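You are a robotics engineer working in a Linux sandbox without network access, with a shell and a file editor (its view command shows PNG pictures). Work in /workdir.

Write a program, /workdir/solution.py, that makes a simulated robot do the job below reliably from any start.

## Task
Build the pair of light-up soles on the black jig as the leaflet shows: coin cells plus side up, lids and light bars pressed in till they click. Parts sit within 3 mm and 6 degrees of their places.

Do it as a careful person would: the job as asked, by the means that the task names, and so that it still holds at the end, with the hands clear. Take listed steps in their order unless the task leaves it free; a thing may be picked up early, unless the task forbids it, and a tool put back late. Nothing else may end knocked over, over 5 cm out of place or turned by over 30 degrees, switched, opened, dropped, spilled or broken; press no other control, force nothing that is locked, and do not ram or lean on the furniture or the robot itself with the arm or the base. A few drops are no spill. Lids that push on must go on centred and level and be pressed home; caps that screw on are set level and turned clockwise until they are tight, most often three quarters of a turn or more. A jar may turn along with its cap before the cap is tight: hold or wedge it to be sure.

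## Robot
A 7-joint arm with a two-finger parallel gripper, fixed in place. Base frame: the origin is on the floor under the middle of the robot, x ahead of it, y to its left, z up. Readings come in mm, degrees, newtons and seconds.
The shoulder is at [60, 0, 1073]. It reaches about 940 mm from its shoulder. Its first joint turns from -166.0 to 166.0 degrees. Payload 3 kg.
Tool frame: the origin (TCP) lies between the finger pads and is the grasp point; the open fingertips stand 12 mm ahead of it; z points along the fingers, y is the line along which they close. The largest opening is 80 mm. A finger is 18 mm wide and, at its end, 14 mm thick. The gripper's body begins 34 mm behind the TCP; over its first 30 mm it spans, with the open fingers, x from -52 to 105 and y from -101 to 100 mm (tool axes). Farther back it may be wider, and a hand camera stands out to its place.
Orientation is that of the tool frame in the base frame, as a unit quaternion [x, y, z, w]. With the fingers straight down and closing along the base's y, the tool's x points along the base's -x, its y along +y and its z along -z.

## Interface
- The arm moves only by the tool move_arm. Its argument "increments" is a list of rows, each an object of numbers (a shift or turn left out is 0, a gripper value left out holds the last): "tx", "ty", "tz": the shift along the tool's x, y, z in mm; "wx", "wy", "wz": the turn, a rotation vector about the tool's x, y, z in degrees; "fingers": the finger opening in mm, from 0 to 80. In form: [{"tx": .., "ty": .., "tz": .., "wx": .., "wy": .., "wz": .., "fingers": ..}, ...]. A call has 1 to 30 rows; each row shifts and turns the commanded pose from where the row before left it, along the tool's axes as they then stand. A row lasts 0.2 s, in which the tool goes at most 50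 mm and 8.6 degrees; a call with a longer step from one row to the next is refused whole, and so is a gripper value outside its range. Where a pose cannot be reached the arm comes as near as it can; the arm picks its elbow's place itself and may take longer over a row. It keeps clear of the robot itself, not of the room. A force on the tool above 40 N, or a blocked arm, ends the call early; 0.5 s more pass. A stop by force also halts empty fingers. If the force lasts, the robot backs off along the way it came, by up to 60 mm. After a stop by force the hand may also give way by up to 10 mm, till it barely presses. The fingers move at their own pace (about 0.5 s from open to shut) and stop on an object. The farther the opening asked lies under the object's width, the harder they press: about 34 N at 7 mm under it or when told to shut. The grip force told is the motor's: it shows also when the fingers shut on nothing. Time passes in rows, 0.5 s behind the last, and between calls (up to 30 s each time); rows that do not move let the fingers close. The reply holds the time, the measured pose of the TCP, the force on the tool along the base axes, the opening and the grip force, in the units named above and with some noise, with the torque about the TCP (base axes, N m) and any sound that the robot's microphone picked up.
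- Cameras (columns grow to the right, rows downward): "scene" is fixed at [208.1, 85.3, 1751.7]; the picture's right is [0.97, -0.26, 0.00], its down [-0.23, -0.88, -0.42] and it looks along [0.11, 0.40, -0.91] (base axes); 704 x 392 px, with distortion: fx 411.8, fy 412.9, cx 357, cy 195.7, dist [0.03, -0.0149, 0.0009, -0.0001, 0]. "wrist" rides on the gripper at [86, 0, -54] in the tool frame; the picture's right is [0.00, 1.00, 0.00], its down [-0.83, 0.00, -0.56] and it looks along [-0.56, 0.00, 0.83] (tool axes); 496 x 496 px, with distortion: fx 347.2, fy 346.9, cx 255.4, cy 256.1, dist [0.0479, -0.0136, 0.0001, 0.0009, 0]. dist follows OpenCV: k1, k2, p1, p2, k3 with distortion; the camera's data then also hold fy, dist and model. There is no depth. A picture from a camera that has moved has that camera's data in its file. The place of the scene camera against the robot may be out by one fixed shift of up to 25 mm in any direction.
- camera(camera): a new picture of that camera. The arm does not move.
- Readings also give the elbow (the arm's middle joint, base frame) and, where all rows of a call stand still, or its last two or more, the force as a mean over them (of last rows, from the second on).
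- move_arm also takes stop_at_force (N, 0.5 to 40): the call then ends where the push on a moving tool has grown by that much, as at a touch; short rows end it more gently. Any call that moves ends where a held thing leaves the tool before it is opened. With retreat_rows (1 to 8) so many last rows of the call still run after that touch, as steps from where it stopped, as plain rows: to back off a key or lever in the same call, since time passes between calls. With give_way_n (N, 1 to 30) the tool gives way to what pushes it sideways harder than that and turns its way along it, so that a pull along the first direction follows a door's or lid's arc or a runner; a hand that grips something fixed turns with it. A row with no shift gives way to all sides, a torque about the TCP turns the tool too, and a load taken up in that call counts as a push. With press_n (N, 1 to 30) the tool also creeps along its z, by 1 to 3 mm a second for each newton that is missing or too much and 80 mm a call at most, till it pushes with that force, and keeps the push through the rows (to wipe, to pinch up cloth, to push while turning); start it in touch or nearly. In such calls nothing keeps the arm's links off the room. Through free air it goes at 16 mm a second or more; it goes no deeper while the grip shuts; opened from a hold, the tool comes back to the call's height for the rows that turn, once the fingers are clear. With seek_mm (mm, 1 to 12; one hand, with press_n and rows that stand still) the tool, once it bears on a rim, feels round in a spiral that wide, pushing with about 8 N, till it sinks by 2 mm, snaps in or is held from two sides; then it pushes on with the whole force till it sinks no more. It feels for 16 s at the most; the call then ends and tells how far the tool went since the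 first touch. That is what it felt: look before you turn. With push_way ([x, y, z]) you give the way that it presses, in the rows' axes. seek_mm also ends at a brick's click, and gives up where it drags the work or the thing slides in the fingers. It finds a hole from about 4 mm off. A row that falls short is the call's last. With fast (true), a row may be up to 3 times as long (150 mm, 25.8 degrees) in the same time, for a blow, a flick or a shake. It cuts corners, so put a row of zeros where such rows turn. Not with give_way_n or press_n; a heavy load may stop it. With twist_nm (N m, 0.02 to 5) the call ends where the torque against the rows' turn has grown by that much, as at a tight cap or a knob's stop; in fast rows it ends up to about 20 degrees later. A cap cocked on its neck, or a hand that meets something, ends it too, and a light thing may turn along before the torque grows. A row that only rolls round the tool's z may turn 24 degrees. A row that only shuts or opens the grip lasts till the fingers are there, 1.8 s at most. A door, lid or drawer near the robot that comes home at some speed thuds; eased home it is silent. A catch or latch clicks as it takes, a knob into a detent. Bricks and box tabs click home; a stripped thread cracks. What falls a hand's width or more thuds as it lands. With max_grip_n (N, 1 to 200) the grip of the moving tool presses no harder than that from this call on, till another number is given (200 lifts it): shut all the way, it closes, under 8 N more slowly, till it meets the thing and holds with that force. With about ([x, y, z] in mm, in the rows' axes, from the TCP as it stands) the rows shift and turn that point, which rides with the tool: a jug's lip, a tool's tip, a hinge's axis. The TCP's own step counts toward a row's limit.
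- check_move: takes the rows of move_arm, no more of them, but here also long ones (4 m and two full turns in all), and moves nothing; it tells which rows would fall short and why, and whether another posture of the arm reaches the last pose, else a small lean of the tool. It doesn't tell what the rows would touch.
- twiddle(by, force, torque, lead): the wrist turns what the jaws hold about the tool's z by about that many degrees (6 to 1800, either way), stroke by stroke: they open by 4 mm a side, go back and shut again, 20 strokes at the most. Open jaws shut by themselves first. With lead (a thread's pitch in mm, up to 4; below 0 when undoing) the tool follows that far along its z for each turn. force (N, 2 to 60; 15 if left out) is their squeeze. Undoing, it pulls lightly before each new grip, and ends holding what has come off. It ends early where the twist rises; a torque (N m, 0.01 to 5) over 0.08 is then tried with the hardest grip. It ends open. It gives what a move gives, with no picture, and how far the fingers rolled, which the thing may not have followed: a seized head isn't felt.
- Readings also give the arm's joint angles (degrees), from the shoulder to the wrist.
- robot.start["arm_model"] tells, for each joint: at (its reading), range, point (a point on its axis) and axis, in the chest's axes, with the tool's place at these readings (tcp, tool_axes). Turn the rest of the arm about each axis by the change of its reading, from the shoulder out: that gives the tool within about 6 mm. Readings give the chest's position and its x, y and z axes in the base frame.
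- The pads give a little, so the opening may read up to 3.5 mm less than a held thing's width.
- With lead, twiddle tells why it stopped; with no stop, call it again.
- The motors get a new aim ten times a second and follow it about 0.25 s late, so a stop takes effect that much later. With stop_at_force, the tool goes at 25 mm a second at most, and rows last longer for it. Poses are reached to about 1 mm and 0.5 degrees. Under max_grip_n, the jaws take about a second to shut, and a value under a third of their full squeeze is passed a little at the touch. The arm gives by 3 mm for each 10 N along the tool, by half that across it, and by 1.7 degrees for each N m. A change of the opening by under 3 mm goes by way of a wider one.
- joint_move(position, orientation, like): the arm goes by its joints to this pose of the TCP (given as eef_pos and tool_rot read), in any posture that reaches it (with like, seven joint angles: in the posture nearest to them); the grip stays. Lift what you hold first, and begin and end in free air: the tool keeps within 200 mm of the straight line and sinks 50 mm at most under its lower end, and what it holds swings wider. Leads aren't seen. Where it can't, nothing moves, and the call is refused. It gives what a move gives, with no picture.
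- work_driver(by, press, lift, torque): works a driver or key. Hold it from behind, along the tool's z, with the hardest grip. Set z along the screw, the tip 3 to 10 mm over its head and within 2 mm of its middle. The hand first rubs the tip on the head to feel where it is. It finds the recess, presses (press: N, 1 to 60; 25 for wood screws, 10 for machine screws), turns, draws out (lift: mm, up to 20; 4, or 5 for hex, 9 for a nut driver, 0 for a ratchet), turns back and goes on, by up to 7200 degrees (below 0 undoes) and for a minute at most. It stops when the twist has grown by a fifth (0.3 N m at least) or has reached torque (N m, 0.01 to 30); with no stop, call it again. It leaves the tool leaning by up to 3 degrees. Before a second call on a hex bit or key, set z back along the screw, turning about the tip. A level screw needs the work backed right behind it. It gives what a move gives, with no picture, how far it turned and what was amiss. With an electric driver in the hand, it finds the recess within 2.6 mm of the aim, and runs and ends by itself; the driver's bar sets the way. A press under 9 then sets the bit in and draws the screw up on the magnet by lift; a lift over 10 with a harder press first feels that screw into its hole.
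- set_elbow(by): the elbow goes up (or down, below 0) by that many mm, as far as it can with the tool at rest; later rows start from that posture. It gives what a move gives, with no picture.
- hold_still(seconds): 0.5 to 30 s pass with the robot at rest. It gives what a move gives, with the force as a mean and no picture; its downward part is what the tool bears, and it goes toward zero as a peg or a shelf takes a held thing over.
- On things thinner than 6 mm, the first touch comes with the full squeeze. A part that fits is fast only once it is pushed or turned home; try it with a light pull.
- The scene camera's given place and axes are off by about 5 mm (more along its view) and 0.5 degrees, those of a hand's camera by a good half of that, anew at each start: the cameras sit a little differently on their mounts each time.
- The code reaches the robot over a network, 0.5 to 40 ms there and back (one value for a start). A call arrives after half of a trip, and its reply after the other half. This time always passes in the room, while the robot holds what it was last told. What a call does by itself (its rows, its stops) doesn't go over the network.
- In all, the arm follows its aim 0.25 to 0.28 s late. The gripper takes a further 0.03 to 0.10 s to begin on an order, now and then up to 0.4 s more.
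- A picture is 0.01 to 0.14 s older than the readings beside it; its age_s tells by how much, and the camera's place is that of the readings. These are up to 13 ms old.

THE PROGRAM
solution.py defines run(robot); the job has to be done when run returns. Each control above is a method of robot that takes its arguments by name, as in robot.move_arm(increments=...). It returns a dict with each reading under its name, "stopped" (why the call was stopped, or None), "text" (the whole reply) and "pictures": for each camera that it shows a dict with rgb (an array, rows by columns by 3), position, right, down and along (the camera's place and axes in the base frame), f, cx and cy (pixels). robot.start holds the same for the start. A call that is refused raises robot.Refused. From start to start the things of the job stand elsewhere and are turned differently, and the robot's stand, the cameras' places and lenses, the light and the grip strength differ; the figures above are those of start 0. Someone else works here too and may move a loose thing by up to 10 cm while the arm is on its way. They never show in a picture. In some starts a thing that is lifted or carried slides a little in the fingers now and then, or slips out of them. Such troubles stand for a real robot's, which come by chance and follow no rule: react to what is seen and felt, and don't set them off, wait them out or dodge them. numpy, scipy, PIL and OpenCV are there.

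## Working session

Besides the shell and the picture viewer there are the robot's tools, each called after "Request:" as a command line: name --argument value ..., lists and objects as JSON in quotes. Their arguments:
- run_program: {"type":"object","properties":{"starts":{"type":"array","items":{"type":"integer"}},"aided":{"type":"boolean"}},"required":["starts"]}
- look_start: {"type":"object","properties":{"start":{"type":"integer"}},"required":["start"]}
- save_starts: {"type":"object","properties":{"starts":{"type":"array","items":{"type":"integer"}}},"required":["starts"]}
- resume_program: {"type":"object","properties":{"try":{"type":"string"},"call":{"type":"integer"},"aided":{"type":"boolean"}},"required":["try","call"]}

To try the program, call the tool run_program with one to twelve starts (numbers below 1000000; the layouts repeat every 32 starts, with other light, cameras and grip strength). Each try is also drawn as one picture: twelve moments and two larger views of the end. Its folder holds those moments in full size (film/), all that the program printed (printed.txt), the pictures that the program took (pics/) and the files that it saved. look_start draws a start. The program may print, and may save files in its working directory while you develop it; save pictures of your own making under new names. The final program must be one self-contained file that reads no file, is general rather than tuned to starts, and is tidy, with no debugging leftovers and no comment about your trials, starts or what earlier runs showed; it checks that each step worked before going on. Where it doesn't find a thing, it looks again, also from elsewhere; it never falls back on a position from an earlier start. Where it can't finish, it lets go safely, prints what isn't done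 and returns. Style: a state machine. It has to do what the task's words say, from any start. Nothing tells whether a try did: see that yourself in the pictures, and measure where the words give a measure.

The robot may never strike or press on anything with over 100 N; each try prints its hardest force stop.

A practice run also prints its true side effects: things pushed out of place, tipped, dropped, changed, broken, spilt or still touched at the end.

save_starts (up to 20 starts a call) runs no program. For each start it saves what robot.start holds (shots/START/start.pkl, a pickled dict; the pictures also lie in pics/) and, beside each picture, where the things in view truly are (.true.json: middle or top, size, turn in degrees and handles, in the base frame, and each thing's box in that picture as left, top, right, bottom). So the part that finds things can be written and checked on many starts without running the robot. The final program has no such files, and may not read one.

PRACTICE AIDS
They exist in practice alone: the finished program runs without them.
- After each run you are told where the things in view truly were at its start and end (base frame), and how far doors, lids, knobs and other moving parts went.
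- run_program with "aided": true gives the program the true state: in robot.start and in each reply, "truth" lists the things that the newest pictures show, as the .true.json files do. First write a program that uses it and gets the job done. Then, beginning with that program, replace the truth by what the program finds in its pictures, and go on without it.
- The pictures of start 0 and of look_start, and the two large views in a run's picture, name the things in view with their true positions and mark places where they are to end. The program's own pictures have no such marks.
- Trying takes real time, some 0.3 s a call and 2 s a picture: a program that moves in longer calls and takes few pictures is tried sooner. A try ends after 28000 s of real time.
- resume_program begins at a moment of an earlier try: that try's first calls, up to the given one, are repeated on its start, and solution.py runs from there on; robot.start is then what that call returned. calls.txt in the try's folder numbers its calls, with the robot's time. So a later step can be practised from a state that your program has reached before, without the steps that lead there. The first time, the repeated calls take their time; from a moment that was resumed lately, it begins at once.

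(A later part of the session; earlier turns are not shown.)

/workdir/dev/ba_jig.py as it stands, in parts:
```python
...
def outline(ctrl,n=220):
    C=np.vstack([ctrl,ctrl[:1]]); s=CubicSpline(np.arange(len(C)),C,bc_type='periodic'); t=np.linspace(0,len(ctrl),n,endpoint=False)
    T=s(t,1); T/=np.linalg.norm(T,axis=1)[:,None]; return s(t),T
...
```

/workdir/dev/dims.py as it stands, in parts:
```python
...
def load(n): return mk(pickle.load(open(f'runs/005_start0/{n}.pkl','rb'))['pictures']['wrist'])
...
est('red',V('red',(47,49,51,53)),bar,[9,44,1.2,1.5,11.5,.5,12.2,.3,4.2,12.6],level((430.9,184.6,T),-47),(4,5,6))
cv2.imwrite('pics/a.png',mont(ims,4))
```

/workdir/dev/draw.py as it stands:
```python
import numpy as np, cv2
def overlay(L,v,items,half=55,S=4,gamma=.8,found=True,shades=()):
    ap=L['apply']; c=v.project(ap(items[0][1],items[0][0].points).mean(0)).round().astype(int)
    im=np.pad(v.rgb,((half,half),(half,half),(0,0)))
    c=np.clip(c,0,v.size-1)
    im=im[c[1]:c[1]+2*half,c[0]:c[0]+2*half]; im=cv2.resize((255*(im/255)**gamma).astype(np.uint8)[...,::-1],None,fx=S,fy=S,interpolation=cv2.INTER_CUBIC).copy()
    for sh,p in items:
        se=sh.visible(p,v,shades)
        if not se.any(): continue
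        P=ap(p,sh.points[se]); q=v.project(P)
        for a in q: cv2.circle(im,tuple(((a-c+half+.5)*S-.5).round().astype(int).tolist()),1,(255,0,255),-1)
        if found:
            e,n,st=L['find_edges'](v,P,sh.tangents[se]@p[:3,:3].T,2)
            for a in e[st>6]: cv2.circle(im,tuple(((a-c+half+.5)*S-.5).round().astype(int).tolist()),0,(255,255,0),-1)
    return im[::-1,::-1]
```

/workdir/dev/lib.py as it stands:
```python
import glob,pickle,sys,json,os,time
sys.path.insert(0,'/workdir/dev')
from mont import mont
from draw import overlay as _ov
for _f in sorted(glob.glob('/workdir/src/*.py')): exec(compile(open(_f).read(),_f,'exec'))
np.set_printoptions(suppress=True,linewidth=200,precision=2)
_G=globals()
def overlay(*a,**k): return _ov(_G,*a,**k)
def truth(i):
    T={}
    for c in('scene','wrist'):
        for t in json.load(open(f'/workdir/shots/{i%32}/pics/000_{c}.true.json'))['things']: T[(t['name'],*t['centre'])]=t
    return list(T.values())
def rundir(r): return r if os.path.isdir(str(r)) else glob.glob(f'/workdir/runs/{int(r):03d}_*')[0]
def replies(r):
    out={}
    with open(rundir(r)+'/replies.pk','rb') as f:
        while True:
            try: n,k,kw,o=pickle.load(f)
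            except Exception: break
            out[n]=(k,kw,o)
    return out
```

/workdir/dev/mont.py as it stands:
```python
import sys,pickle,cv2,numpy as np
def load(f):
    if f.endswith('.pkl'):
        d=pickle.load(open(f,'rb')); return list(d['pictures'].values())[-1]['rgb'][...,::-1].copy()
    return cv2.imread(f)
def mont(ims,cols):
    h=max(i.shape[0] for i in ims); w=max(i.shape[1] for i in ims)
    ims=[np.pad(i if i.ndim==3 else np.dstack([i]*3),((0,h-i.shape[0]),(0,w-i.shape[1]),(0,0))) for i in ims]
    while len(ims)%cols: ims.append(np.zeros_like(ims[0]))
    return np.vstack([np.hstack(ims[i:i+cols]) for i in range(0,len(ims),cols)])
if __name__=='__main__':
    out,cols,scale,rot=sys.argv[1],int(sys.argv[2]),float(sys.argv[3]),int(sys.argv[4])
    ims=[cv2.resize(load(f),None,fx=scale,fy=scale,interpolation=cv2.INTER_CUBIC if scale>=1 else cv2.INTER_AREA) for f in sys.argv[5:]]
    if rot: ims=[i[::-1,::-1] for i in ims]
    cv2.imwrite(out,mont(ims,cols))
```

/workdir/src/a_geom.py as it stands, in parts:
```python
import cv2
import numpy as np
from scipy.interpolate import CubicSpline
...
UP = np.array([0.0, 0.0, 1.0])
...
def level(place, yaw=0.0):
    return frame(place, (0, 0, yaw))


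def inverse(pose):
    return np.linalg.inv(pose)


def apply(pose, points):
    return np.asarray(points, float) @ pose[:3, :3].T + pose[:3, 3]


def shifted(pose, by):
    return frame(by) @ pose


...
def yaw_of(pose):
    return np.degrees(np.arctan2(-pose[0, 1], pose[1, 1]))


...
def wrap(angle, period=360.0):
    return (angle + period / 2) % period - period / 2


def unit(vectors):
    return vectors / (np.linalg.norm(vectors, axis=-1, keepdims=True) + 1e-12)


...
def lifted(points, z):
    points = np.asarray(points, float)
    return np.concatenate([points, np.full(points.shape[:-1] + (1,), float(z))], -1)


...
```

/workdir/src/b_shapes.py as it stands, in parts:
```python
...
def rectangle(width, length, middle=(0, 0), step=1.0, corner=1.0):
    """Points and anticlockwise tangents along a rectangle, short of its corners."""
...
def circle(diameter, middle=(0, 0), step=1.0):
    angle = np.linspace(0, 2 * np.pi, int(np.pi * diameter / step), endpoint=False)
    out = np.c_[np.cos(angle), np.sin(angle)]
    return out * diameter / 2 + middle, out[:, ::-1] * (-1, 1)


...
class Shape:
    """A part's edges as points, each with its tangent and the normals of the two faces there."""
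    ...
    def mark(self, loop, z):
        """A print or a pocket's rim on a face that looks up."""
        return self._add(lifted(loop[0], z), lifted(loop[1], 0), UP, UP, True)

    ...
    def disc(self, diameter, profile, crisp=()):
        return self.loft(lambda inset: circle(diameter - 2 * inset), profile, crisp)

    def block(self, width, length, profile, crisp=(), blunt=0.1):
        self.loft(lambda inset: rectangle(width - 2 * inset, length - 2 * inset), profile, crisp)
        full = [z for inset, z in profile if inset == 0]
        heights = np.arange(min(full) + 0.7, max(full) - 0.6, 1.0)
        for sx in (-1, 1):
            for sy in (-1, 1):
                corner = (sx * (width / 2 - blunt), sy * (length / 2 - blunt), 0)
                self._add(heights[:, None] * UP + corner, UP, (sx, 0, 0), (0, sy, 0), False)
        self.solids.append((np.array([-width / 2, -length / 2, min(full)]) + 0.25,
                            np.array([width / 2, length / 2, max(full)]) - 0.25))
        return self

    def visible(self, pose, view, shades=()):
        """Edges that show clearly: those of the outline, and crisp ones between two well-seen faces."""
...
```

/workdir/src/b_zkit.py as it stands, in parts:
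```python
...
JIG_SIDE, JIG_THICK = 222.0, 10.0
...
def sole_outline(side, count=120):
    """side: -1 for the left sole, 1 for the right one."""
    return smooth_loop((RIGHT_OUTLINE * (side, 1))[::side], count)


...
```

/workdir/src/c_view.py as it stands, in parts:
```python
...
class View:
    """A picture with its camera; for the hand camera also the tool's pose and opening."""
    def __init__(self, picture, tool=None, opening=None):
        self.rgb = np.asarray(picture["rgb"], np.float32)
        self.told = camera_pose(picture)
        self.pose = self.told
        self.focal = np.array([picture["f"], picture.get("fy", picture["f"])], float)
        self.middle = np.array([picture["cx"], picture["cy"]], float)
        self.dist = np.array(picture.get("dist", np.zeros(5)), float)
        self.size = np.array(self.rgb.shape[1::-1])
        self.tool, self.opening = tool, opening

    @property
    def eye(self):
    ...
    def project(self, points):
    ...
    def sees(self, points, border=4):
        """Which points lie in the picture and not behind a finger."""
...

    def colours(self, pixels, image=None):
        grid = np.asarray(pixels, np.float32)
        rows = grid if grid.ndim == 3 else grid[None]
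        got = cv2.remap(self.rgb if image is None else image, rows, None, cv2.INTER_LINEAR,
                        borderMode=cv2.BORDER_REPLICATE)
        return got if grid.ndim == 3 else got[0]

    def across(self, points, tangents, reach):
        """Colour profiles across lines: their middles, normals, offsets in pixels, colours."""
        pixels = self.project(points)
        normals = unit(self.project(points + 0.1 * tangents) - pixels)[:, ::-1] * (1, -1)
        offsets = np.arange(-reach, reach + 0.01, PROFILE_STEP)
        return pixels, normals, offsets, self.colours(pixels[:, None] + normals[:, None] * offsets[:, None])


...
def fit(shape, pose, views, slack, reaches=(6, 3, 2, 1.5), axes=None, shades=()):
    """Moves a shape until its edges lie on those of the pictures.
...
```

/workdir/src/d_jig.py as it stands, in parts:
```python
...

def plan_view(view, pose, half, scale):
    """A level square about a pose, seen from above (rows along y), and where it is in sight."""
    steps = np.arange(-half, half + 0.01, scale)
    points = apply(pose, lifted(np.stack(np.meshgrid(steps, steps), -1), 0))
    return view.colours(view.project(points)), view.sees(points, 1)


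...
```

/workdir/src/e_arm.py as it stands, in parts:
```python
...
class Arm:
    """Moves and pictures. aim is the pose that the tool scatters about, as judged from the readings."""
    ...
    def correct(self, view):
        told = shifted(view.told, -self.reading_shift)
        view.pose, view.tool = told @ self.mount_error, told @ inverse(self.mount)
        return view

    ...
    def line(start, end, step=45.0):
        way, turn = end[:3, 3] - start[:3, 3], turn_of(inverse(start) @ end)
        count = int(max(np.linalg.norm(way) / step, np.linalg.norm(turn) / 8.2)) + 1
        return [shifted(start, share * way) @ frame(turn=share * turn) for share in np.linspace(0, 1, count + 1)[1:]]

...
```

```bash
cd /workdir
cat >> dev/lib.py <<'E'
class FakeRobot:
    def __init__(s,st): s.start=st
def survey(d):
    R=replies(d); arm=Arm(FakeRobot(R[0][2]))
    jig,arm.mount,arm.mount_error,arm.reading_shift=pickle.load(open(d+'/cal.pk','rb'))
    vs=[]; op=80
    for n,(k,kw,o) in R.items():
        if 'opening' in o: op=o['opening']
        if k=='camera' and 'wrist' in o['pictures']:
            v=arm.correct(View(o['pictures']['wrist'],opening=op)); v.n=n; vs.append(v)
    return arm,jig,vs
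E
cat > dev/t_col.py <<'E'
import sys; sys.path.insert(0,'dev')
from lib import *
rows={}
ims=[]
for d in sorted(glob.glob('runs/012_*'))+['runs/011_start0']:
    i=int(d.split('start')[1]); arm,jig,vs=survey(d); T=truth(i); tz=jig[2,3]-10
    tabs=[]
    for v in vs[:34]:
        ring=apply(jig,lifted(np.vstack([rectangle(s,s,step=8)[0] for s in (240,280,400,500)]),-10)); se=v.sees(ring)
        if se.sum()<40: continue
        c=v.colours(v.project(ring[se])); c=c[(c[:,0]>=c[:,1]*.95)&(c[:,2]<c[:,0]*.88)]
        tab=np.median(c,0); tabs.append(np.r_[tab[1],np.log(tab[0]/tab[1]),np.log(tab[2]/tab[1])])
        L=np.log((v.rgb+4)/(tab+4))
        rows.setdefault('table',[]).append(v.colours(v.project(ring[se]),L)[::3])
        for t in T:
            nm=t['name'].split()[-1]
            if nm not in('sole','case','cell','pad','bar','lid'): continue
            P=level((*t['centre'][:2],t['foot_top_z'][1]-.5),t['yaw']); s=np.array(t['size'][:2])*.3
            p=apply(P,lifted(np.random.uniform(-1,1,(30,2))*s,0))
            if v.sees(p).all(): rows.setdefault(nm,[]).append(v.colours(v.project(p),L))
            if nm=='cell':
                p=apply(P,lifted(rectangle(32,52,step=6)[0],-12))
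                if v.sees(p).all(): rows.setdefault('board',[]).append(v.colours(v.project(p),L))
    tabs=np.array(tabs); print(i,tabs.min(0),tabs.max(0))
for k,r in rows.items():
    r=np.vstack(r); a=r[:,0]-r[:,1]; b=r[:,2]-r[:,1]; g=r[:,1]
    im=np.full((400,400,3),255,np.uint8)
    for t in np.arange(-1.2,1.21,.2): 
        q=int(200+t*160); cv2.line(im,(q,0),(q,400),(120,)*3 if abs(t)<.01 else (225,)*3); cv2.line(im,(0,q),(400,q),(120,)*3 if abs(t)<.01 else (225,)*3)
    col=np.clip(np.exp(r)*(170,160,130),0,200)[:,::-1]
    x=np.clip(200+a*160,0,399).astype(int); y=np.clip(200-b*160,0,399).astype(int); im[y,x]=col
    cv2.putText(im,k+' '+str(np.percentile(g,[2,50,98]).round(2)),(5,15),0,.5,(0,0,0)); ims.append(im)
cv2.imwrite('pics/a.png',mont(ims,4))
E
python dev/t_col.py
```

```text
33 [119.7    0.03  -0.23] [176.21   0.05  -0.16]
34 [93.6   0.06 -0.2 ] [143.8    0.08  -0.15]
35 [125.73   0.04  -0.21] [171.07   0.05  -0.19]
36 [87.82  0.06 -0.24] [156.67   0.08  -0.18]
37 [126.43   0.06  -0.25] [179.83   0.08  -0.22]
39 [130.16   0.08  -0.27] [173.41   0.12  -0.12]
40 [129.94   0.03  -0.21] [164.16   0.05  -0.18]
43 [124.21   0.03  -0.19] [154.58   0.05  -0.17]
44 [114.48   0.06  -0.23] [167.01   0.08  -0.18]
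45 [114.24   0.05  -0.24] [166.3    0.08  -0.21]
51 [119.86   0.07  -0.23] [166.44   0.08  -0.2 ]
55 [129.8    0.05  -0.22] [181.01   0.06  -0.17]
0 [119.86   0.05  -0.26] [185.25   0.09  -0.18]
```

View /workdir/pics/a.png

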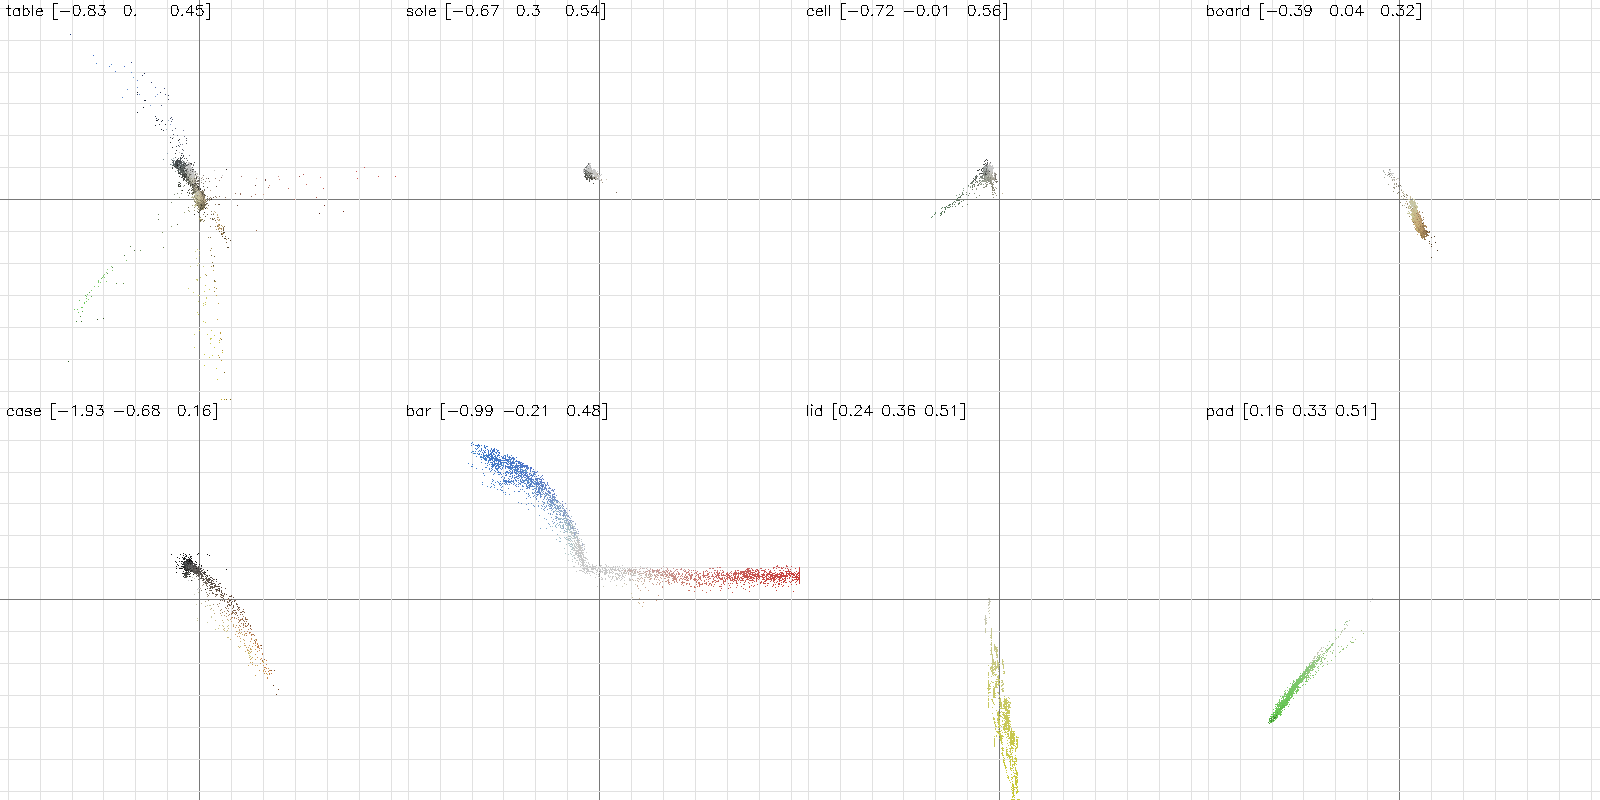

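```bash
cd /workdir && python - <<'E'
import pickle,numpy as np
s=pickle.load(open('shots/0/start.pkl','rb')); print({k:np.round(v,0).tolist() if not isinstance(v,str) else v for k,v in s['arm_model'].items() if k in('range','point','at')})
E
cat >> src/b_zkit.py <<'E'
class Kind:
    """A kind of part.

    period: the turn after which it looks the same (0: round).
    grip: where the fingertips take it, as (y, height over its foot, width there).
    """

    def __init__(self, name, colour, size, period, grip, shape, outline=None):
        self.name, self.colour, self.period, self.shape = name, colour, period, shape
        self.size = np.array(size, float)
        self.grip_y, self.grip_z, self.grip_width = grip
        self.middle = self.size * UP / 2
        self.low, self.high = self.middle - self.size / 2, self.middle + self.size / 2
        plain = rectangle(*size[:2], corner=0) if period else circle(size[0])
        self.outline = (outline or plain)[0]


HEEL, OUTER_SLOT, INNER_SLOT, FOREFOOT = np.array([(0.1, -58.6), (16.55, -6.7), (-16.35, -6.7), (-1.4, 45.1)])
SOLE_TOP = 22.0
LEDS = [(0, -14), (0, 0), (0, 14)]
POST_TOP = 17.0


def sole_kind(name, side):
    shape, mirror = Shape(), (side, 1)
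    for rim in (rectangle(30.2, 36.2, HEEL * mirror), rectangle(9.9, 44.8, OUTER_SLOT * mirror),
                rectangle(9.9, 44.8, INNER_SLOT * mirror), circle(39.1, FOREFOOT * mirror), sole_outline(side)):
        shape.mark(rim, SOLE_TOP)
    return Kind(name, "white", (71, 178.6, SOLE_TOP), 360, (-22, 10, 58), shape, sole_outline(side))


def bar_kind(colour):
    shape = Shape().block(8.46, 43.6, [(1.9, 0), (0, 1.6), (0, 12.3), (0.67, 12.9)])
    for led in LEDS:
        shape.mark(rectangle(4.2, 4.2, led), 13.3)
    return Kind(colour + " light bar", colour, (8.5, 43.6, 13.3), 180, (0, 6, 8.5), shape)


SOLES = {-1: sole_kind("left sole", -1), 1: sole_kind("right sole", 1)}
CASE = Kind("battery case", "black", (28.7, 34.7, 15.6), 180, (0, 6, 28.7),
            Shape().block(28.66, 34.65, [(1.16, 0), (0, 1.73), (0, 10.76)])
            .block(24.96, 31.25, [(0, 9.76), (0, 14.2), (0.9, 15.56)]).mark(circle(21.24), 15.56))
CELL = Kind("coin cell", None, (20, 20, 3.1), 0, (0, 0.6, 20),
            Shape().disc(20.0, [(0, 0.78), (0, 3.1)], crisp=(1,)))
BOARD = Kind("parts board", "wood", (39.5, 59.1, 7.6), 180, (0, 2, 39.5),
             Shape().block(39.5, 59.1, [(0, 0.55), (0, 7.6)], crisp=(1,)))
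LID = Kind("battery lid", "yellow", (28.9, 34.8, 8.5), 180, (0, 2, 28.9),
           Shape().block(28.87, 34.8, [(0, 0), (0, 8.5)], crisp=(1,)))
RED_BAR, BLUE_BAR = bar_kind("red"), bar_kind("blue")
PAD = Kind("forefoot pad", "green", (38, 38, 11.7), 0, (0, 5, 38),
           Shape().disc(38.0, [(1.44, 0), (0, 2.5), (0, 9.7), (0.22, 10.0), (10, 11.3)]))
KINDS = [*SOLES.values(), CASE, BOARD, CELL, LID, RED_BAR, BLUE_BAR, PAD]


E
sed -i 's/crisp=(), blunt=0.1):/crisp=(), blunt=0.2):/' src/b_shapes.py
python - <<'E'
import re
p='/workdir/src/c_view.py'; s=open(p).read()
s=s.replace('''    def across(self, points, tangents, reach):''','''    @cached_property
    def tint(self):
        """For each pixel, the logarithms of red over green and of blue over green."""
        logs = np.log(cv2.GaussianBlur(self.rgb, None, 0.8) + 4)
        return logs[..., ::2] - logs[..., 1:2]

    @cached_property
    def slopes(self):
        """For each pixel, the products of the colour's slopes along the rows and the columns."""
        smooth = cv2.GaussianBlur(self.rgb, None, 0.7)
        du, dv = (cv2.Sobel(smooth, -1, *order, scale=1 / 8) for order in ((1, 0), (0, 1)))
        return np.dstack([(du * du).sum(2), 2 * (du * dv).sum(2), (dv * dv).sum(2)])

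    def sort_colours(self, table_tint):
        """Sets masks: which pixels show the bare table, and which each colour of the kit."""
        like_table = np.linalg.norm(self.tint - table_tint, axis=2) < 0.07
        light = self.rgb[..., 1]
        if like_table.sum() > 5000:
            table_tint, light = np.median(self.tint[like_table], 0), light / np.median(light[like_table])
        else:
            light = light / 160
        red, blue = np.moveaxis(self.tint, 2, 0)
        redder, bluer = np.moveaxis(self.tint - table_tint, 2, 0)
        grey = (bluer > 0.1) & (np.hypot(red, blue) < 0.2)
        self.masks = {
            "table": (abs(redder) < 0.045) & (bluer < 0.065) & (bluer > -0.11) & (light > 0.35),
            "white": grey & (light > 0.95),
            "black": (grey & (light < 0.7)) | (light < 0.3),
            "wood": (redder > 0.045) & (red < 0.4) & (blue < -0.1) & (blue > -3 * red),
            "yellow": (bluer < -0.13) & (red > -0.1) & (red < -0.28 * blue),
            "green": (red < -0.15) & (blue < -0.2) & (light > 0.4),
            "red": (red > 0.22) & (blue > -0.5 * red),
            "blue": (red < -0.12) & (blue > 0.18)}

    def across(self, points, tangents, reach):''')
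s=s.replace('''        self.tool, self.opening = tool, opening
''','''        self.tool, self.opening = tool, opening
        self.masks = {}
''')
s+='''def search(shape, poses, shifts, views, shades=()):
    """Tries each pose with each shift; returns the poses, best first, each with its best shift."""
    scores = np.zeros((len(poses), len(shifts)))
    for row, pose in zip(scores, poses):
        count = 10
        for view in views:
            chosen = np.flatnonzero(shape.visible(pose, view, shades))
            chosen = chosen[::len(chosen) // 70 + 1]
            if len(chosen):
                points = apply(pose, shape.points[chosen])
                v, u = unit(view.project(points + 0.1 * shape.tangents[chosen] @ pose[:3, :3].T)
                            - view.project(points)).T * [[-1], [1]]
                slopes = view.colours(view.project(points + shifts[:, None]), view.slopes)
                across = np.maximum((slopes * np.c_[u * u, u * v, v * v]).sum(2), 0)
                whole = slopes[..., 0] + slopes[..., 2] + 1e-6
                row += ((across / whole) ** 4 * np.sqrt(across / (across + 200))).sum(1)
                count += len(chosen)
        row /= count
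    return [shifted(poses[n], shifts[scores[n].argmax()]) for n in np.argsort(-scores.max(1))]


def lattice(*spans):
    """Shifts along x, y and z, from a (reach, step) for each."""
    steps = [step * np.arange(-round(reach / step), round(reach / step) + 1) for reach, step in spans]
    return np.stack(np.meshgrid(*steps), -1).reshape(-1, 3).astype(float)


'''
open(p,'w').write(s)
p='/workdir/src/a_geom.py'; s=open(p).read()
s=s.replace("import cv2\n","from functools import cached_property\n\nimport cv2\n",1); open(p,'w').write(s)
p='/workdir/src/d_jig.py'; s=open(p).read()
s=s.replace("def plan_view(view, pose, half, scale):","def plan_view(view, pose, half, scale, image=None):").replace("view.colours(view.project(points)), view.sees(points, 1)","view.colours(view.project(points), image), view.sees(points, 1)"); open(p,'w').write(s)
E
cat > src/d_parts.py <<'E'
# ---------------------------------------------------------------- finding parts


def spots(kind, views, middle, half, most=6):
    """Rough poses at which the pictures show the colour and outline of a kind, on middle's level."""
    scale = 4.0 if kind.period == 360 else 2.0
    plane = shifted(middle, 0.8 * kind.size * UP)
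    plans = [plan_view(view, plane, half, scale, view.masks[kind.colour].astype(np.float32)) for view in views]
    plan = (sum(mask * seen for mask, seen in plans) / (sum(seen for _, seen in plans) + 1e-3)).astype(np.float32)
    rim = int(np.hypot(*kind.size[:2]) / 2 / scale) + 6
    yaws = np.arange(0, kind.period or 1, 6 if kind.period == 360 else 15)
    scores = []
    for yaw in yaws:
        inside = np.zeros((2 * rim + 1, 2 * rim + 1), np.uint8)
        dots = apply(level((0, 0, 0), yaw), lifted(kind.outline, 0))[:, :2] / scale + rim
        cv2.fillPoly(inside, [np.round(dots).astype(np.int32)], 1)
        away = cv2.distanceTransform(1 - inside, cv2.DIST_L2, 3)
        ring = (away > 1.5) & (away < 5)
        scores.append(cv2.filter2D(plan, -1, (inside / inside.sum() - ring / ring.sum()).astype(np.float32)))
    best, best_yaw = np.max(scores, 0), yaws[np.argmax(scores, 0)]
    found = []
    while best.max() > 0.3 and len(found) < most:
        row, column = np.unravel_index(best.argmax(), best.shape)
        found.append((best.max(), middle @ level((column * scale - half, row * scale - half, 0), best_yaw[row, column])))
        cv2.circle(best, (int(column), int(row)), int(max(30, 0.8 * kind.size[0]) / scale), 0, -1)
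    return found


def nearest_views(views, pose, kind, count=3):
    corners = apply(pose, lifted(kind.outline[::8], kind.size[2]))
    whole = [view for view in views if view.sees(corners).mean() > 0.8]
    return sorted(whole, key=lambda view: np.linalg.norm(view.eye - pose[:3, 3]))[:count]


def pin_down(kind, views, rough):
    """The pose of a part that lies flat near a rough pose, and how well the pictures bear it out."""
    views = nearest_views(views, rough, kind)
    yaws = {0: [0], 180: range(0, 180, 10), 360: np.add.outer((0, 180), (-6, -3, 0, 3, 6)).ravel()}[kind.period]
    tries = search(kind.shape, [rough @ level((0, 0, 0), yaw) for yaw in yaws],
                   lattice((6, 1.5), (6, 1.5), (0, 1)), views[:2])
    fits = [fit(kind.shape, pose, views, (3, 3, 0.2, 0.1, 0.1, 8), (3, 2, 1.5)) for pose in tries[:3]]
    return max(fits, key=lambda result: result[1])


E
cat > dev/t_det.py <<'E'
import sys; sys.path.insert(0,'dev')
from lib import *
for d in sorted(glob.glob('runs/012_*'))[int(sys.argv[1]):int(sys.argv[2])]:
    i=int(d.split('start')[1]); arm,jig,vs=survey(d); T=truth(i); tz=jig[2,3]-10; vs=vs[:8]
    t0=time.time(); v=vs[0]
    ring=apply(jig,lifted(np.vstack([rectangle(s,s,step=4)[0] for s in (240,260,280)]),-10)); tt=np.median(v.colours(v.project(ring[v.sees(ring)]),v.tint),0)
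    for v in vs: v.sort_colours(tt)
    out=[]
    for K in KINDS:
        if K is CELL: continue
        nm={'board':'cell'}.get(K.name.split()[-1],K.name.split()[-1]); tr=[t for t in T if t['name'].endswith(nm) and (nm!='sole' or t['name'][:4]==K.name[:4])]
        good=[];bad=[]
        for sc,r in spots(K,vs,shifted(jig,(0,0,-10)),520):
            p,su=pin_down(K,vs,r)
            e=min([(np.hypot(*(p[:2,3]-t['centre'][:2])),abs(wrap(yaw_of(p)-t['yaw'],K.period or 1))) for t in tr]+[(99,0)])
            (good if e[0]<3 and e[1]<3 else bad).append((su,sc))
        out.append(f"{K.name.split()[0][:3]+K.name.split()[-1][:3]}{'' if len(good)==len(tr) else '!!'} "+','.join('%d/%d'%(100*a,100*b) for a,b in good)+(' x%d/%d'%tuple(100*np.array(max(bad))) if bad else ''))
    print(i,'%.0fs'%(time.time()-t0),' | '.join(out),flush=True)
E
python dev/t_det.py 0 6 > /tmp/o1 & python dev/t_det.py 6 12 > /tmp/o2; wait; cat /tmp/o1 /tmp/o2
```

```text
{'at': [94.0, -24.0, 14.0, 149.0, 7.0, 55.0, 103.0], 'range': [[-164.0, 164.0], [-99.0, 99.0], [-164.0, 164.0], [6.0, 174.0], [-164.0, 164.0], [-33.0, 179.0], [-209.0, 119.0]], 'point': [[60.0, 0.0, 0.0], [60.0, 0.0, 0.0], [70.0, -130.0, 288.0], [44.0, -59.0, 321.0], [-47.0, 290.0, 166.0], [-47.0, 290.0, 166.0], [-67.0, 376.0, 59.0]]}
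33 16s lefsol 97/81 x74/75 | rigsol 97/76 x78/80 | batcas 95/78,91/75 x36/51 | parboa 84/80,98/76 x38/39 | batlid 90/97,100/96 x64/75 | redbar!! 92/89,90/85 x57/79 | blubar!! 95/78,84/76 x47/50 | forpad 87/97,100/97 x74/47
34 15s lefsol 96/79 x75/73 | rigsol 97/74 x75/78 | batcas 89/73,89/72 x40/48 | parboa 100/85,83/85 x34/38 | batlid 100/96,79/95 x63/51 | redbar!! 89/94,86/89 x64/36 | blubar!! 75/74,79/57 x48/57 | forpad 95/97,80/96 x54/71
35 14s lefsol 98/77 x75/75 | rigsol 97/77 x74/77 | batcas 93/75,87/72 x22/50 | parboa 100/82,91/80 x36/34 | batlid 84/98,100/96 x44/57 | redbar!! 85/94,88/87 x72/33 | blubar!! 81/78,92/76 x54/55 | forpad 100/98,95/97 x42/54
36 14s lefsol 98/83 x77/74 | rigsol 97/74 x79/82 | batcas 92/74,90/71 x40/46 | parboa 89/82,97/78 x41/33 | batlid 91/98,85/96 x47/52 | redbar!! 82/86,71/71 | blubar!! 97/73,86/67 x47/44 | forpad 96/96,94/94 x46/53
37 14s lefsol 98/82 x76/74 | rigsol 97/75 x79/81 | batcas 92/74,91/69 x47/58 | parboa 85/82,99/79 x39/37 | batlid 86/96,92/96 x55/52 | redbar!! 84/88,87/82 x0/32 | blubar!! 80/72,80/58 x44/53 | forpad 94/95,100/94 x45/51
39 15s lefsol 97/81 x75/77 | rigsol 96/77 x76/78 | batcas 92/73,90/73 x34/47 | parboa 99/83,89/80 x44/39 | batlid 97/97,100/93 x48/38 | redbar!! 97/85,63/69 x50/36 | blubar!! 91/61,79/49 x36/46 | forpad 94/95,84/95 x40/53
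40 15s lefsol 97/82 x73/78 | rigsol 98/79 x73/80 | batcas 86/72,85/70 x44/50 | parboa 84/82,97/81 x40/35 | batlid 98/97,100/96 x54/52 | redbar!! 85/74,65/65 x47/31 | blubar!! 87/83,82/75 x39/48 | forpad 95/97,100/96 x42/52
43 16s lefsol 98/83 x69/77 | rigsol 85/77 x76/82 | batcas 89/76,90/75 x19/54 | parboa 96/80,70/80 x35/38 | batlid 85/98,72/95 x53/59 | redbar!! 72/94,63/72 x44/65 | blubar!! 63/80,63/76 x43/54 | forpad 80/97,100/95 x42/53
44 14s lefsol 97/77 x74/75 | rigsol 97/76 x75/76 | batcas 89/75 x90/76 | parboa 92/83,87/81 x35/34 | batlid 98/97,74/97 x47/51 | redbar!! 76/96 x94/87 | blubar!! 81/71 x89/79 | forpad 100/96,91/93 x41/52
45 14s lefsol 98/82 x74/76 | rigsol 96/77 x76/81 | batcas 86/72,91/69 x47/63 | parboa 99/84,83/82 x45/37 | batlid 89/98,97/95 x58/51 | redbar!! 88/87,77/81 x0/43 | blubar!! 91/80,67/79 x38/45 | forpad 100/98,96/95 x42/53
51 15s lefsol 98/81 x75/77 | rigsol 95/78 x75/79 | batcas 89/71,85/68 x19/57 | parboa 98/82,83/78 x42/34 | batlid 100/99,73/96 x53/59 | redbar!! 79/86,75/76 x76/31 | blubar!! 72/73,90/66 x46/44 | forpad 93/96,86/96 x43/53
55 15s lefsol 98/78 x77/77 | rigsol 98/77 x72/77 | batcas 96/77,93/72 x36/57 | parboa 100/85,63/80 x37/38 | batlid 93/98,94/97 x70/70 | redbar!! 93/86,82/77 x60/54 | blubar!! 88/75,76/67 x46/57 | forpad 98/96,50/94 x56/70
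```

```bash
cd /workdir && cat > src/f_bench.py <<'E'
# ---------------------------------------------------------------- room to move


class Part:
    """A part and where it is. base: the part that bears it, if any."""

    def __init__(self, kind, pose, trust=1.0, base=None):
        self.kind, self.pose, self.trust, self.base = kind, pose, trust, base
        self.built_in = False

    @property
    def middle(self):
        return apply(self.pose, self.kind.middle)

    @property
    def box(self):
        return self.pose, self.kind.low, self.kind.high


def box_distance(box, points):
    pose, low, high = box
    local = apply(inverse(pose), points)
    outside = np.maximum(low - local, local - high)
    return np.linalg.norm(np.maximum(outside, 0), axis=-1) + np.minimum(outside.max(-1), 0)


class Bench:
    """How high the things on the table stand, carved out from where the pictures show its bare top."""

    HALF, SCALE = 700, 4.0
    LEVELS = (0, 8, 16, 26, 38, 52, 68, 90, 120, 160, 210, 280)

    def __init__(self, views, jig, parts):
        self.top = shifted(jig, -JIG_THICK * UP)
        steps = np.arange(-self.HALF, self.HALF + 0.01, self.SCALE)
        local = lifted(np.stack(np.meshgrid(steps, steps), -1), 0)
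        self.cells = apply(self.top, local)
        known = [(self.top, *(np.array([s * JIG_SIDE / 2, s * JIG_SIDE / 2, s * JIG_THICK]) for s in (-1, 1)))]
        known += [part.box for part in parts]
        clear = [self._clear_pixels(view, known) for view in views]
        solid = np.ones(local.shape[:2], bool)
        self.distances = []
        for z in self.LEVELS[:-1]:
            for view, pixels in zip(views, clear):
                points = self.cells[solid] + z * UP
                solid[solid] = ~(view.sees(points) & (view.colours(view.project(points), pixels) > 0.9))
            if z == 0:
                bare = cv2.morphologyEx((~solid).astype(np.uint8), cv2.MORPH_OPEN, np.ones((5, 5), np.uint8))
                labels = cv2.connectedComponents(bare)[1]
                table = np.zeros_like(bare)
                rim = cv2.convexHull(cv2.findNonZero((labels == labels[len(steps) // 2, len(steps) // 2]).astype(np.uint8)))
                cv2.fillConvexPoly(table, rim, 1)
                self.inland = cv2.distanceTransform(table, cv2.DIST_L2, 5) * self.SCALE
                solid &= self.inland > 12
            solid = cv2.morphologyEx(solid.astype(np.uint8), cv2.MORPH_OPEN, np.ones((3, 3), np.uint8)) > 0
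            self.distances.append(cv2.distanceTransform((~solid).astype(np.uint8), cv2.DIST_L2, 5) * self.SCALE)

    @staticmethod
    def _clear_pixels(view, boxes):
        pixels = view.masks["table"].astype(np.uint8)
        for pose, low, high in boxes:
            corners = apply(pose, np.stack(np.meshgrid(*zip(low - 3, high + 3)), -1).reshape(-1, 3))
            if view.sees(corners).any():
                cv2.fillConvexPoly(pixels, cv2.convexHull(np.round(view.project(corners)).astype(np.int32)), 1)
        return cv2.morphologyEx(pixels, cv2.MORPH_OPEN, np.ones((5, 5), np.uint8)).astype(np.float32)

    def _index(self, points):
        cell = np.round((apply(inverse(self.top), points)[..., :2] + self.HALF) / self.SCALE).astype(int)
        cell = np.clip(cell, 0, len(self.cells) - 1)
        return cell[..., 1], cell[..., 0]

    def distance(self, points):
        """From each point to the nearest thing that is not of the kit."""
        index, z = self._index(points), points[..., 2] - self.top[2, 3]
        return np.min([np.hypot(np.minimum(aside[index], 500), np.maximum(z - top, 0))
                       for aside, top in zip(self.distances, self.LEVELS[1:])], 0)

    def edge_distance(self, points):
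        return self.inland[self._index(points)]


E
python - <<'E'
p='/workdir/src/c_view.py'; s=open(p).read()
old=s[s.index("    def colours("):s.index("    @cached_property\n    def tint")]
new='''    def colours(self, pixels, image=None):
        """The picture's values, or those of an image of its size, at these pixels."""
        image = self.rgb if image is None else image
        flat = np.asarray(pixels, np.float32).reshape(-1, 2)
        grid = np.resize(flat, (len(flat) // 256 + 1, 256, 2))
        got = cv2.remap(image, grid, None, cv2.INTER_LINEAR, borderMode=cv2.BORDER_REPLICATE)
        return got.reshape(-1, *image.shape[2:])[:len(flat)].reshape(pixels.shape[:-1] + image.shape[2:])

'''
open(p,'w').write(s.replace(old,new))
E
cat > dev/t_map.py <<'E'
import sys; sys.path.insert(0,'dev')
from lib import *
ims=[]
for d in sorted(glob.glob('runs/012_*')):
    i=int(d.split('start')[1]); arm,jig,vs=survey(d); T=truth(i); tz=jig[2,3]-10
    v=vs[0]
    ring=apply(jig,lifted(np.vstack([rectangle(s,s,step=4)[0] for s in (240,260,280)]),-10)); tt=np.median(v.colours(v.project(ring[v.sees(ring)]),v.tint),0)
    for v in vs: v.sort_colours(tt)
    f=f'/tmp/parts{i}.pk'
    if not os.path.exists(f):
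        parts=[]
        for n,K in enumerate(KINDS):
            if K is CELL: continue
            c=sorted([(sc+su,p) for sc,r in spots(K,vs[:8],shifted(jig,(0,0,-10)),520,3) for p,su in [pin_down(K,vs[:8],r)]],key=lambda a:-a[0])
            parts+=[(n,p) for _,p in c[:1 if K.period==360 else 2]]
        pickle.dump(parts,open(f,'wb'))
    parts=[Part(KINDS[n],p) for n,p in pickle.load(open(f,'rb'))]
    t0=time.time(); B=Bench(vs,jig,parts); print(i,round(time.time()-t0,1),end='; ')
    H=np.max([(d==0)*h for d,h in zip(B.distances,B.LEVELS[1:])],0)
    im=cv2.applyColorMap(np.clip(np.sqrt(H/280)*255,0,255).astype(np.uint8),cv2.COLORMAP_JET); im[H==0]=(200,220,230); im[B.inland==0]=60
    for p in parts:
        q=(apply(inverse(B.top)@p.pose,lifted(p.kind.outline,0))[:,:2]+700)/4; cv2.polylines(im,[q.round().astype(np.int32)],True,(0,0,0))
    im=im[::-1][40:270].copy(); cv2.putText(im,str(i),(5,220),0,.6,(255,255,255)); ims.append(im)
cv2.imwrite('pics/a.png',cv2.resize(mont(ims,4),None,fx=1.15,fy=1.15))
E
python dev/t_map.py
```

```text
33 1.9; 34 2.0; 35 2.0; 36 2.0; 37 2.2; 39 2.1; 40 2.1; 43 2.2; 44 1.9; 45 2.2; 51 2.2; 55 2.0; 
```

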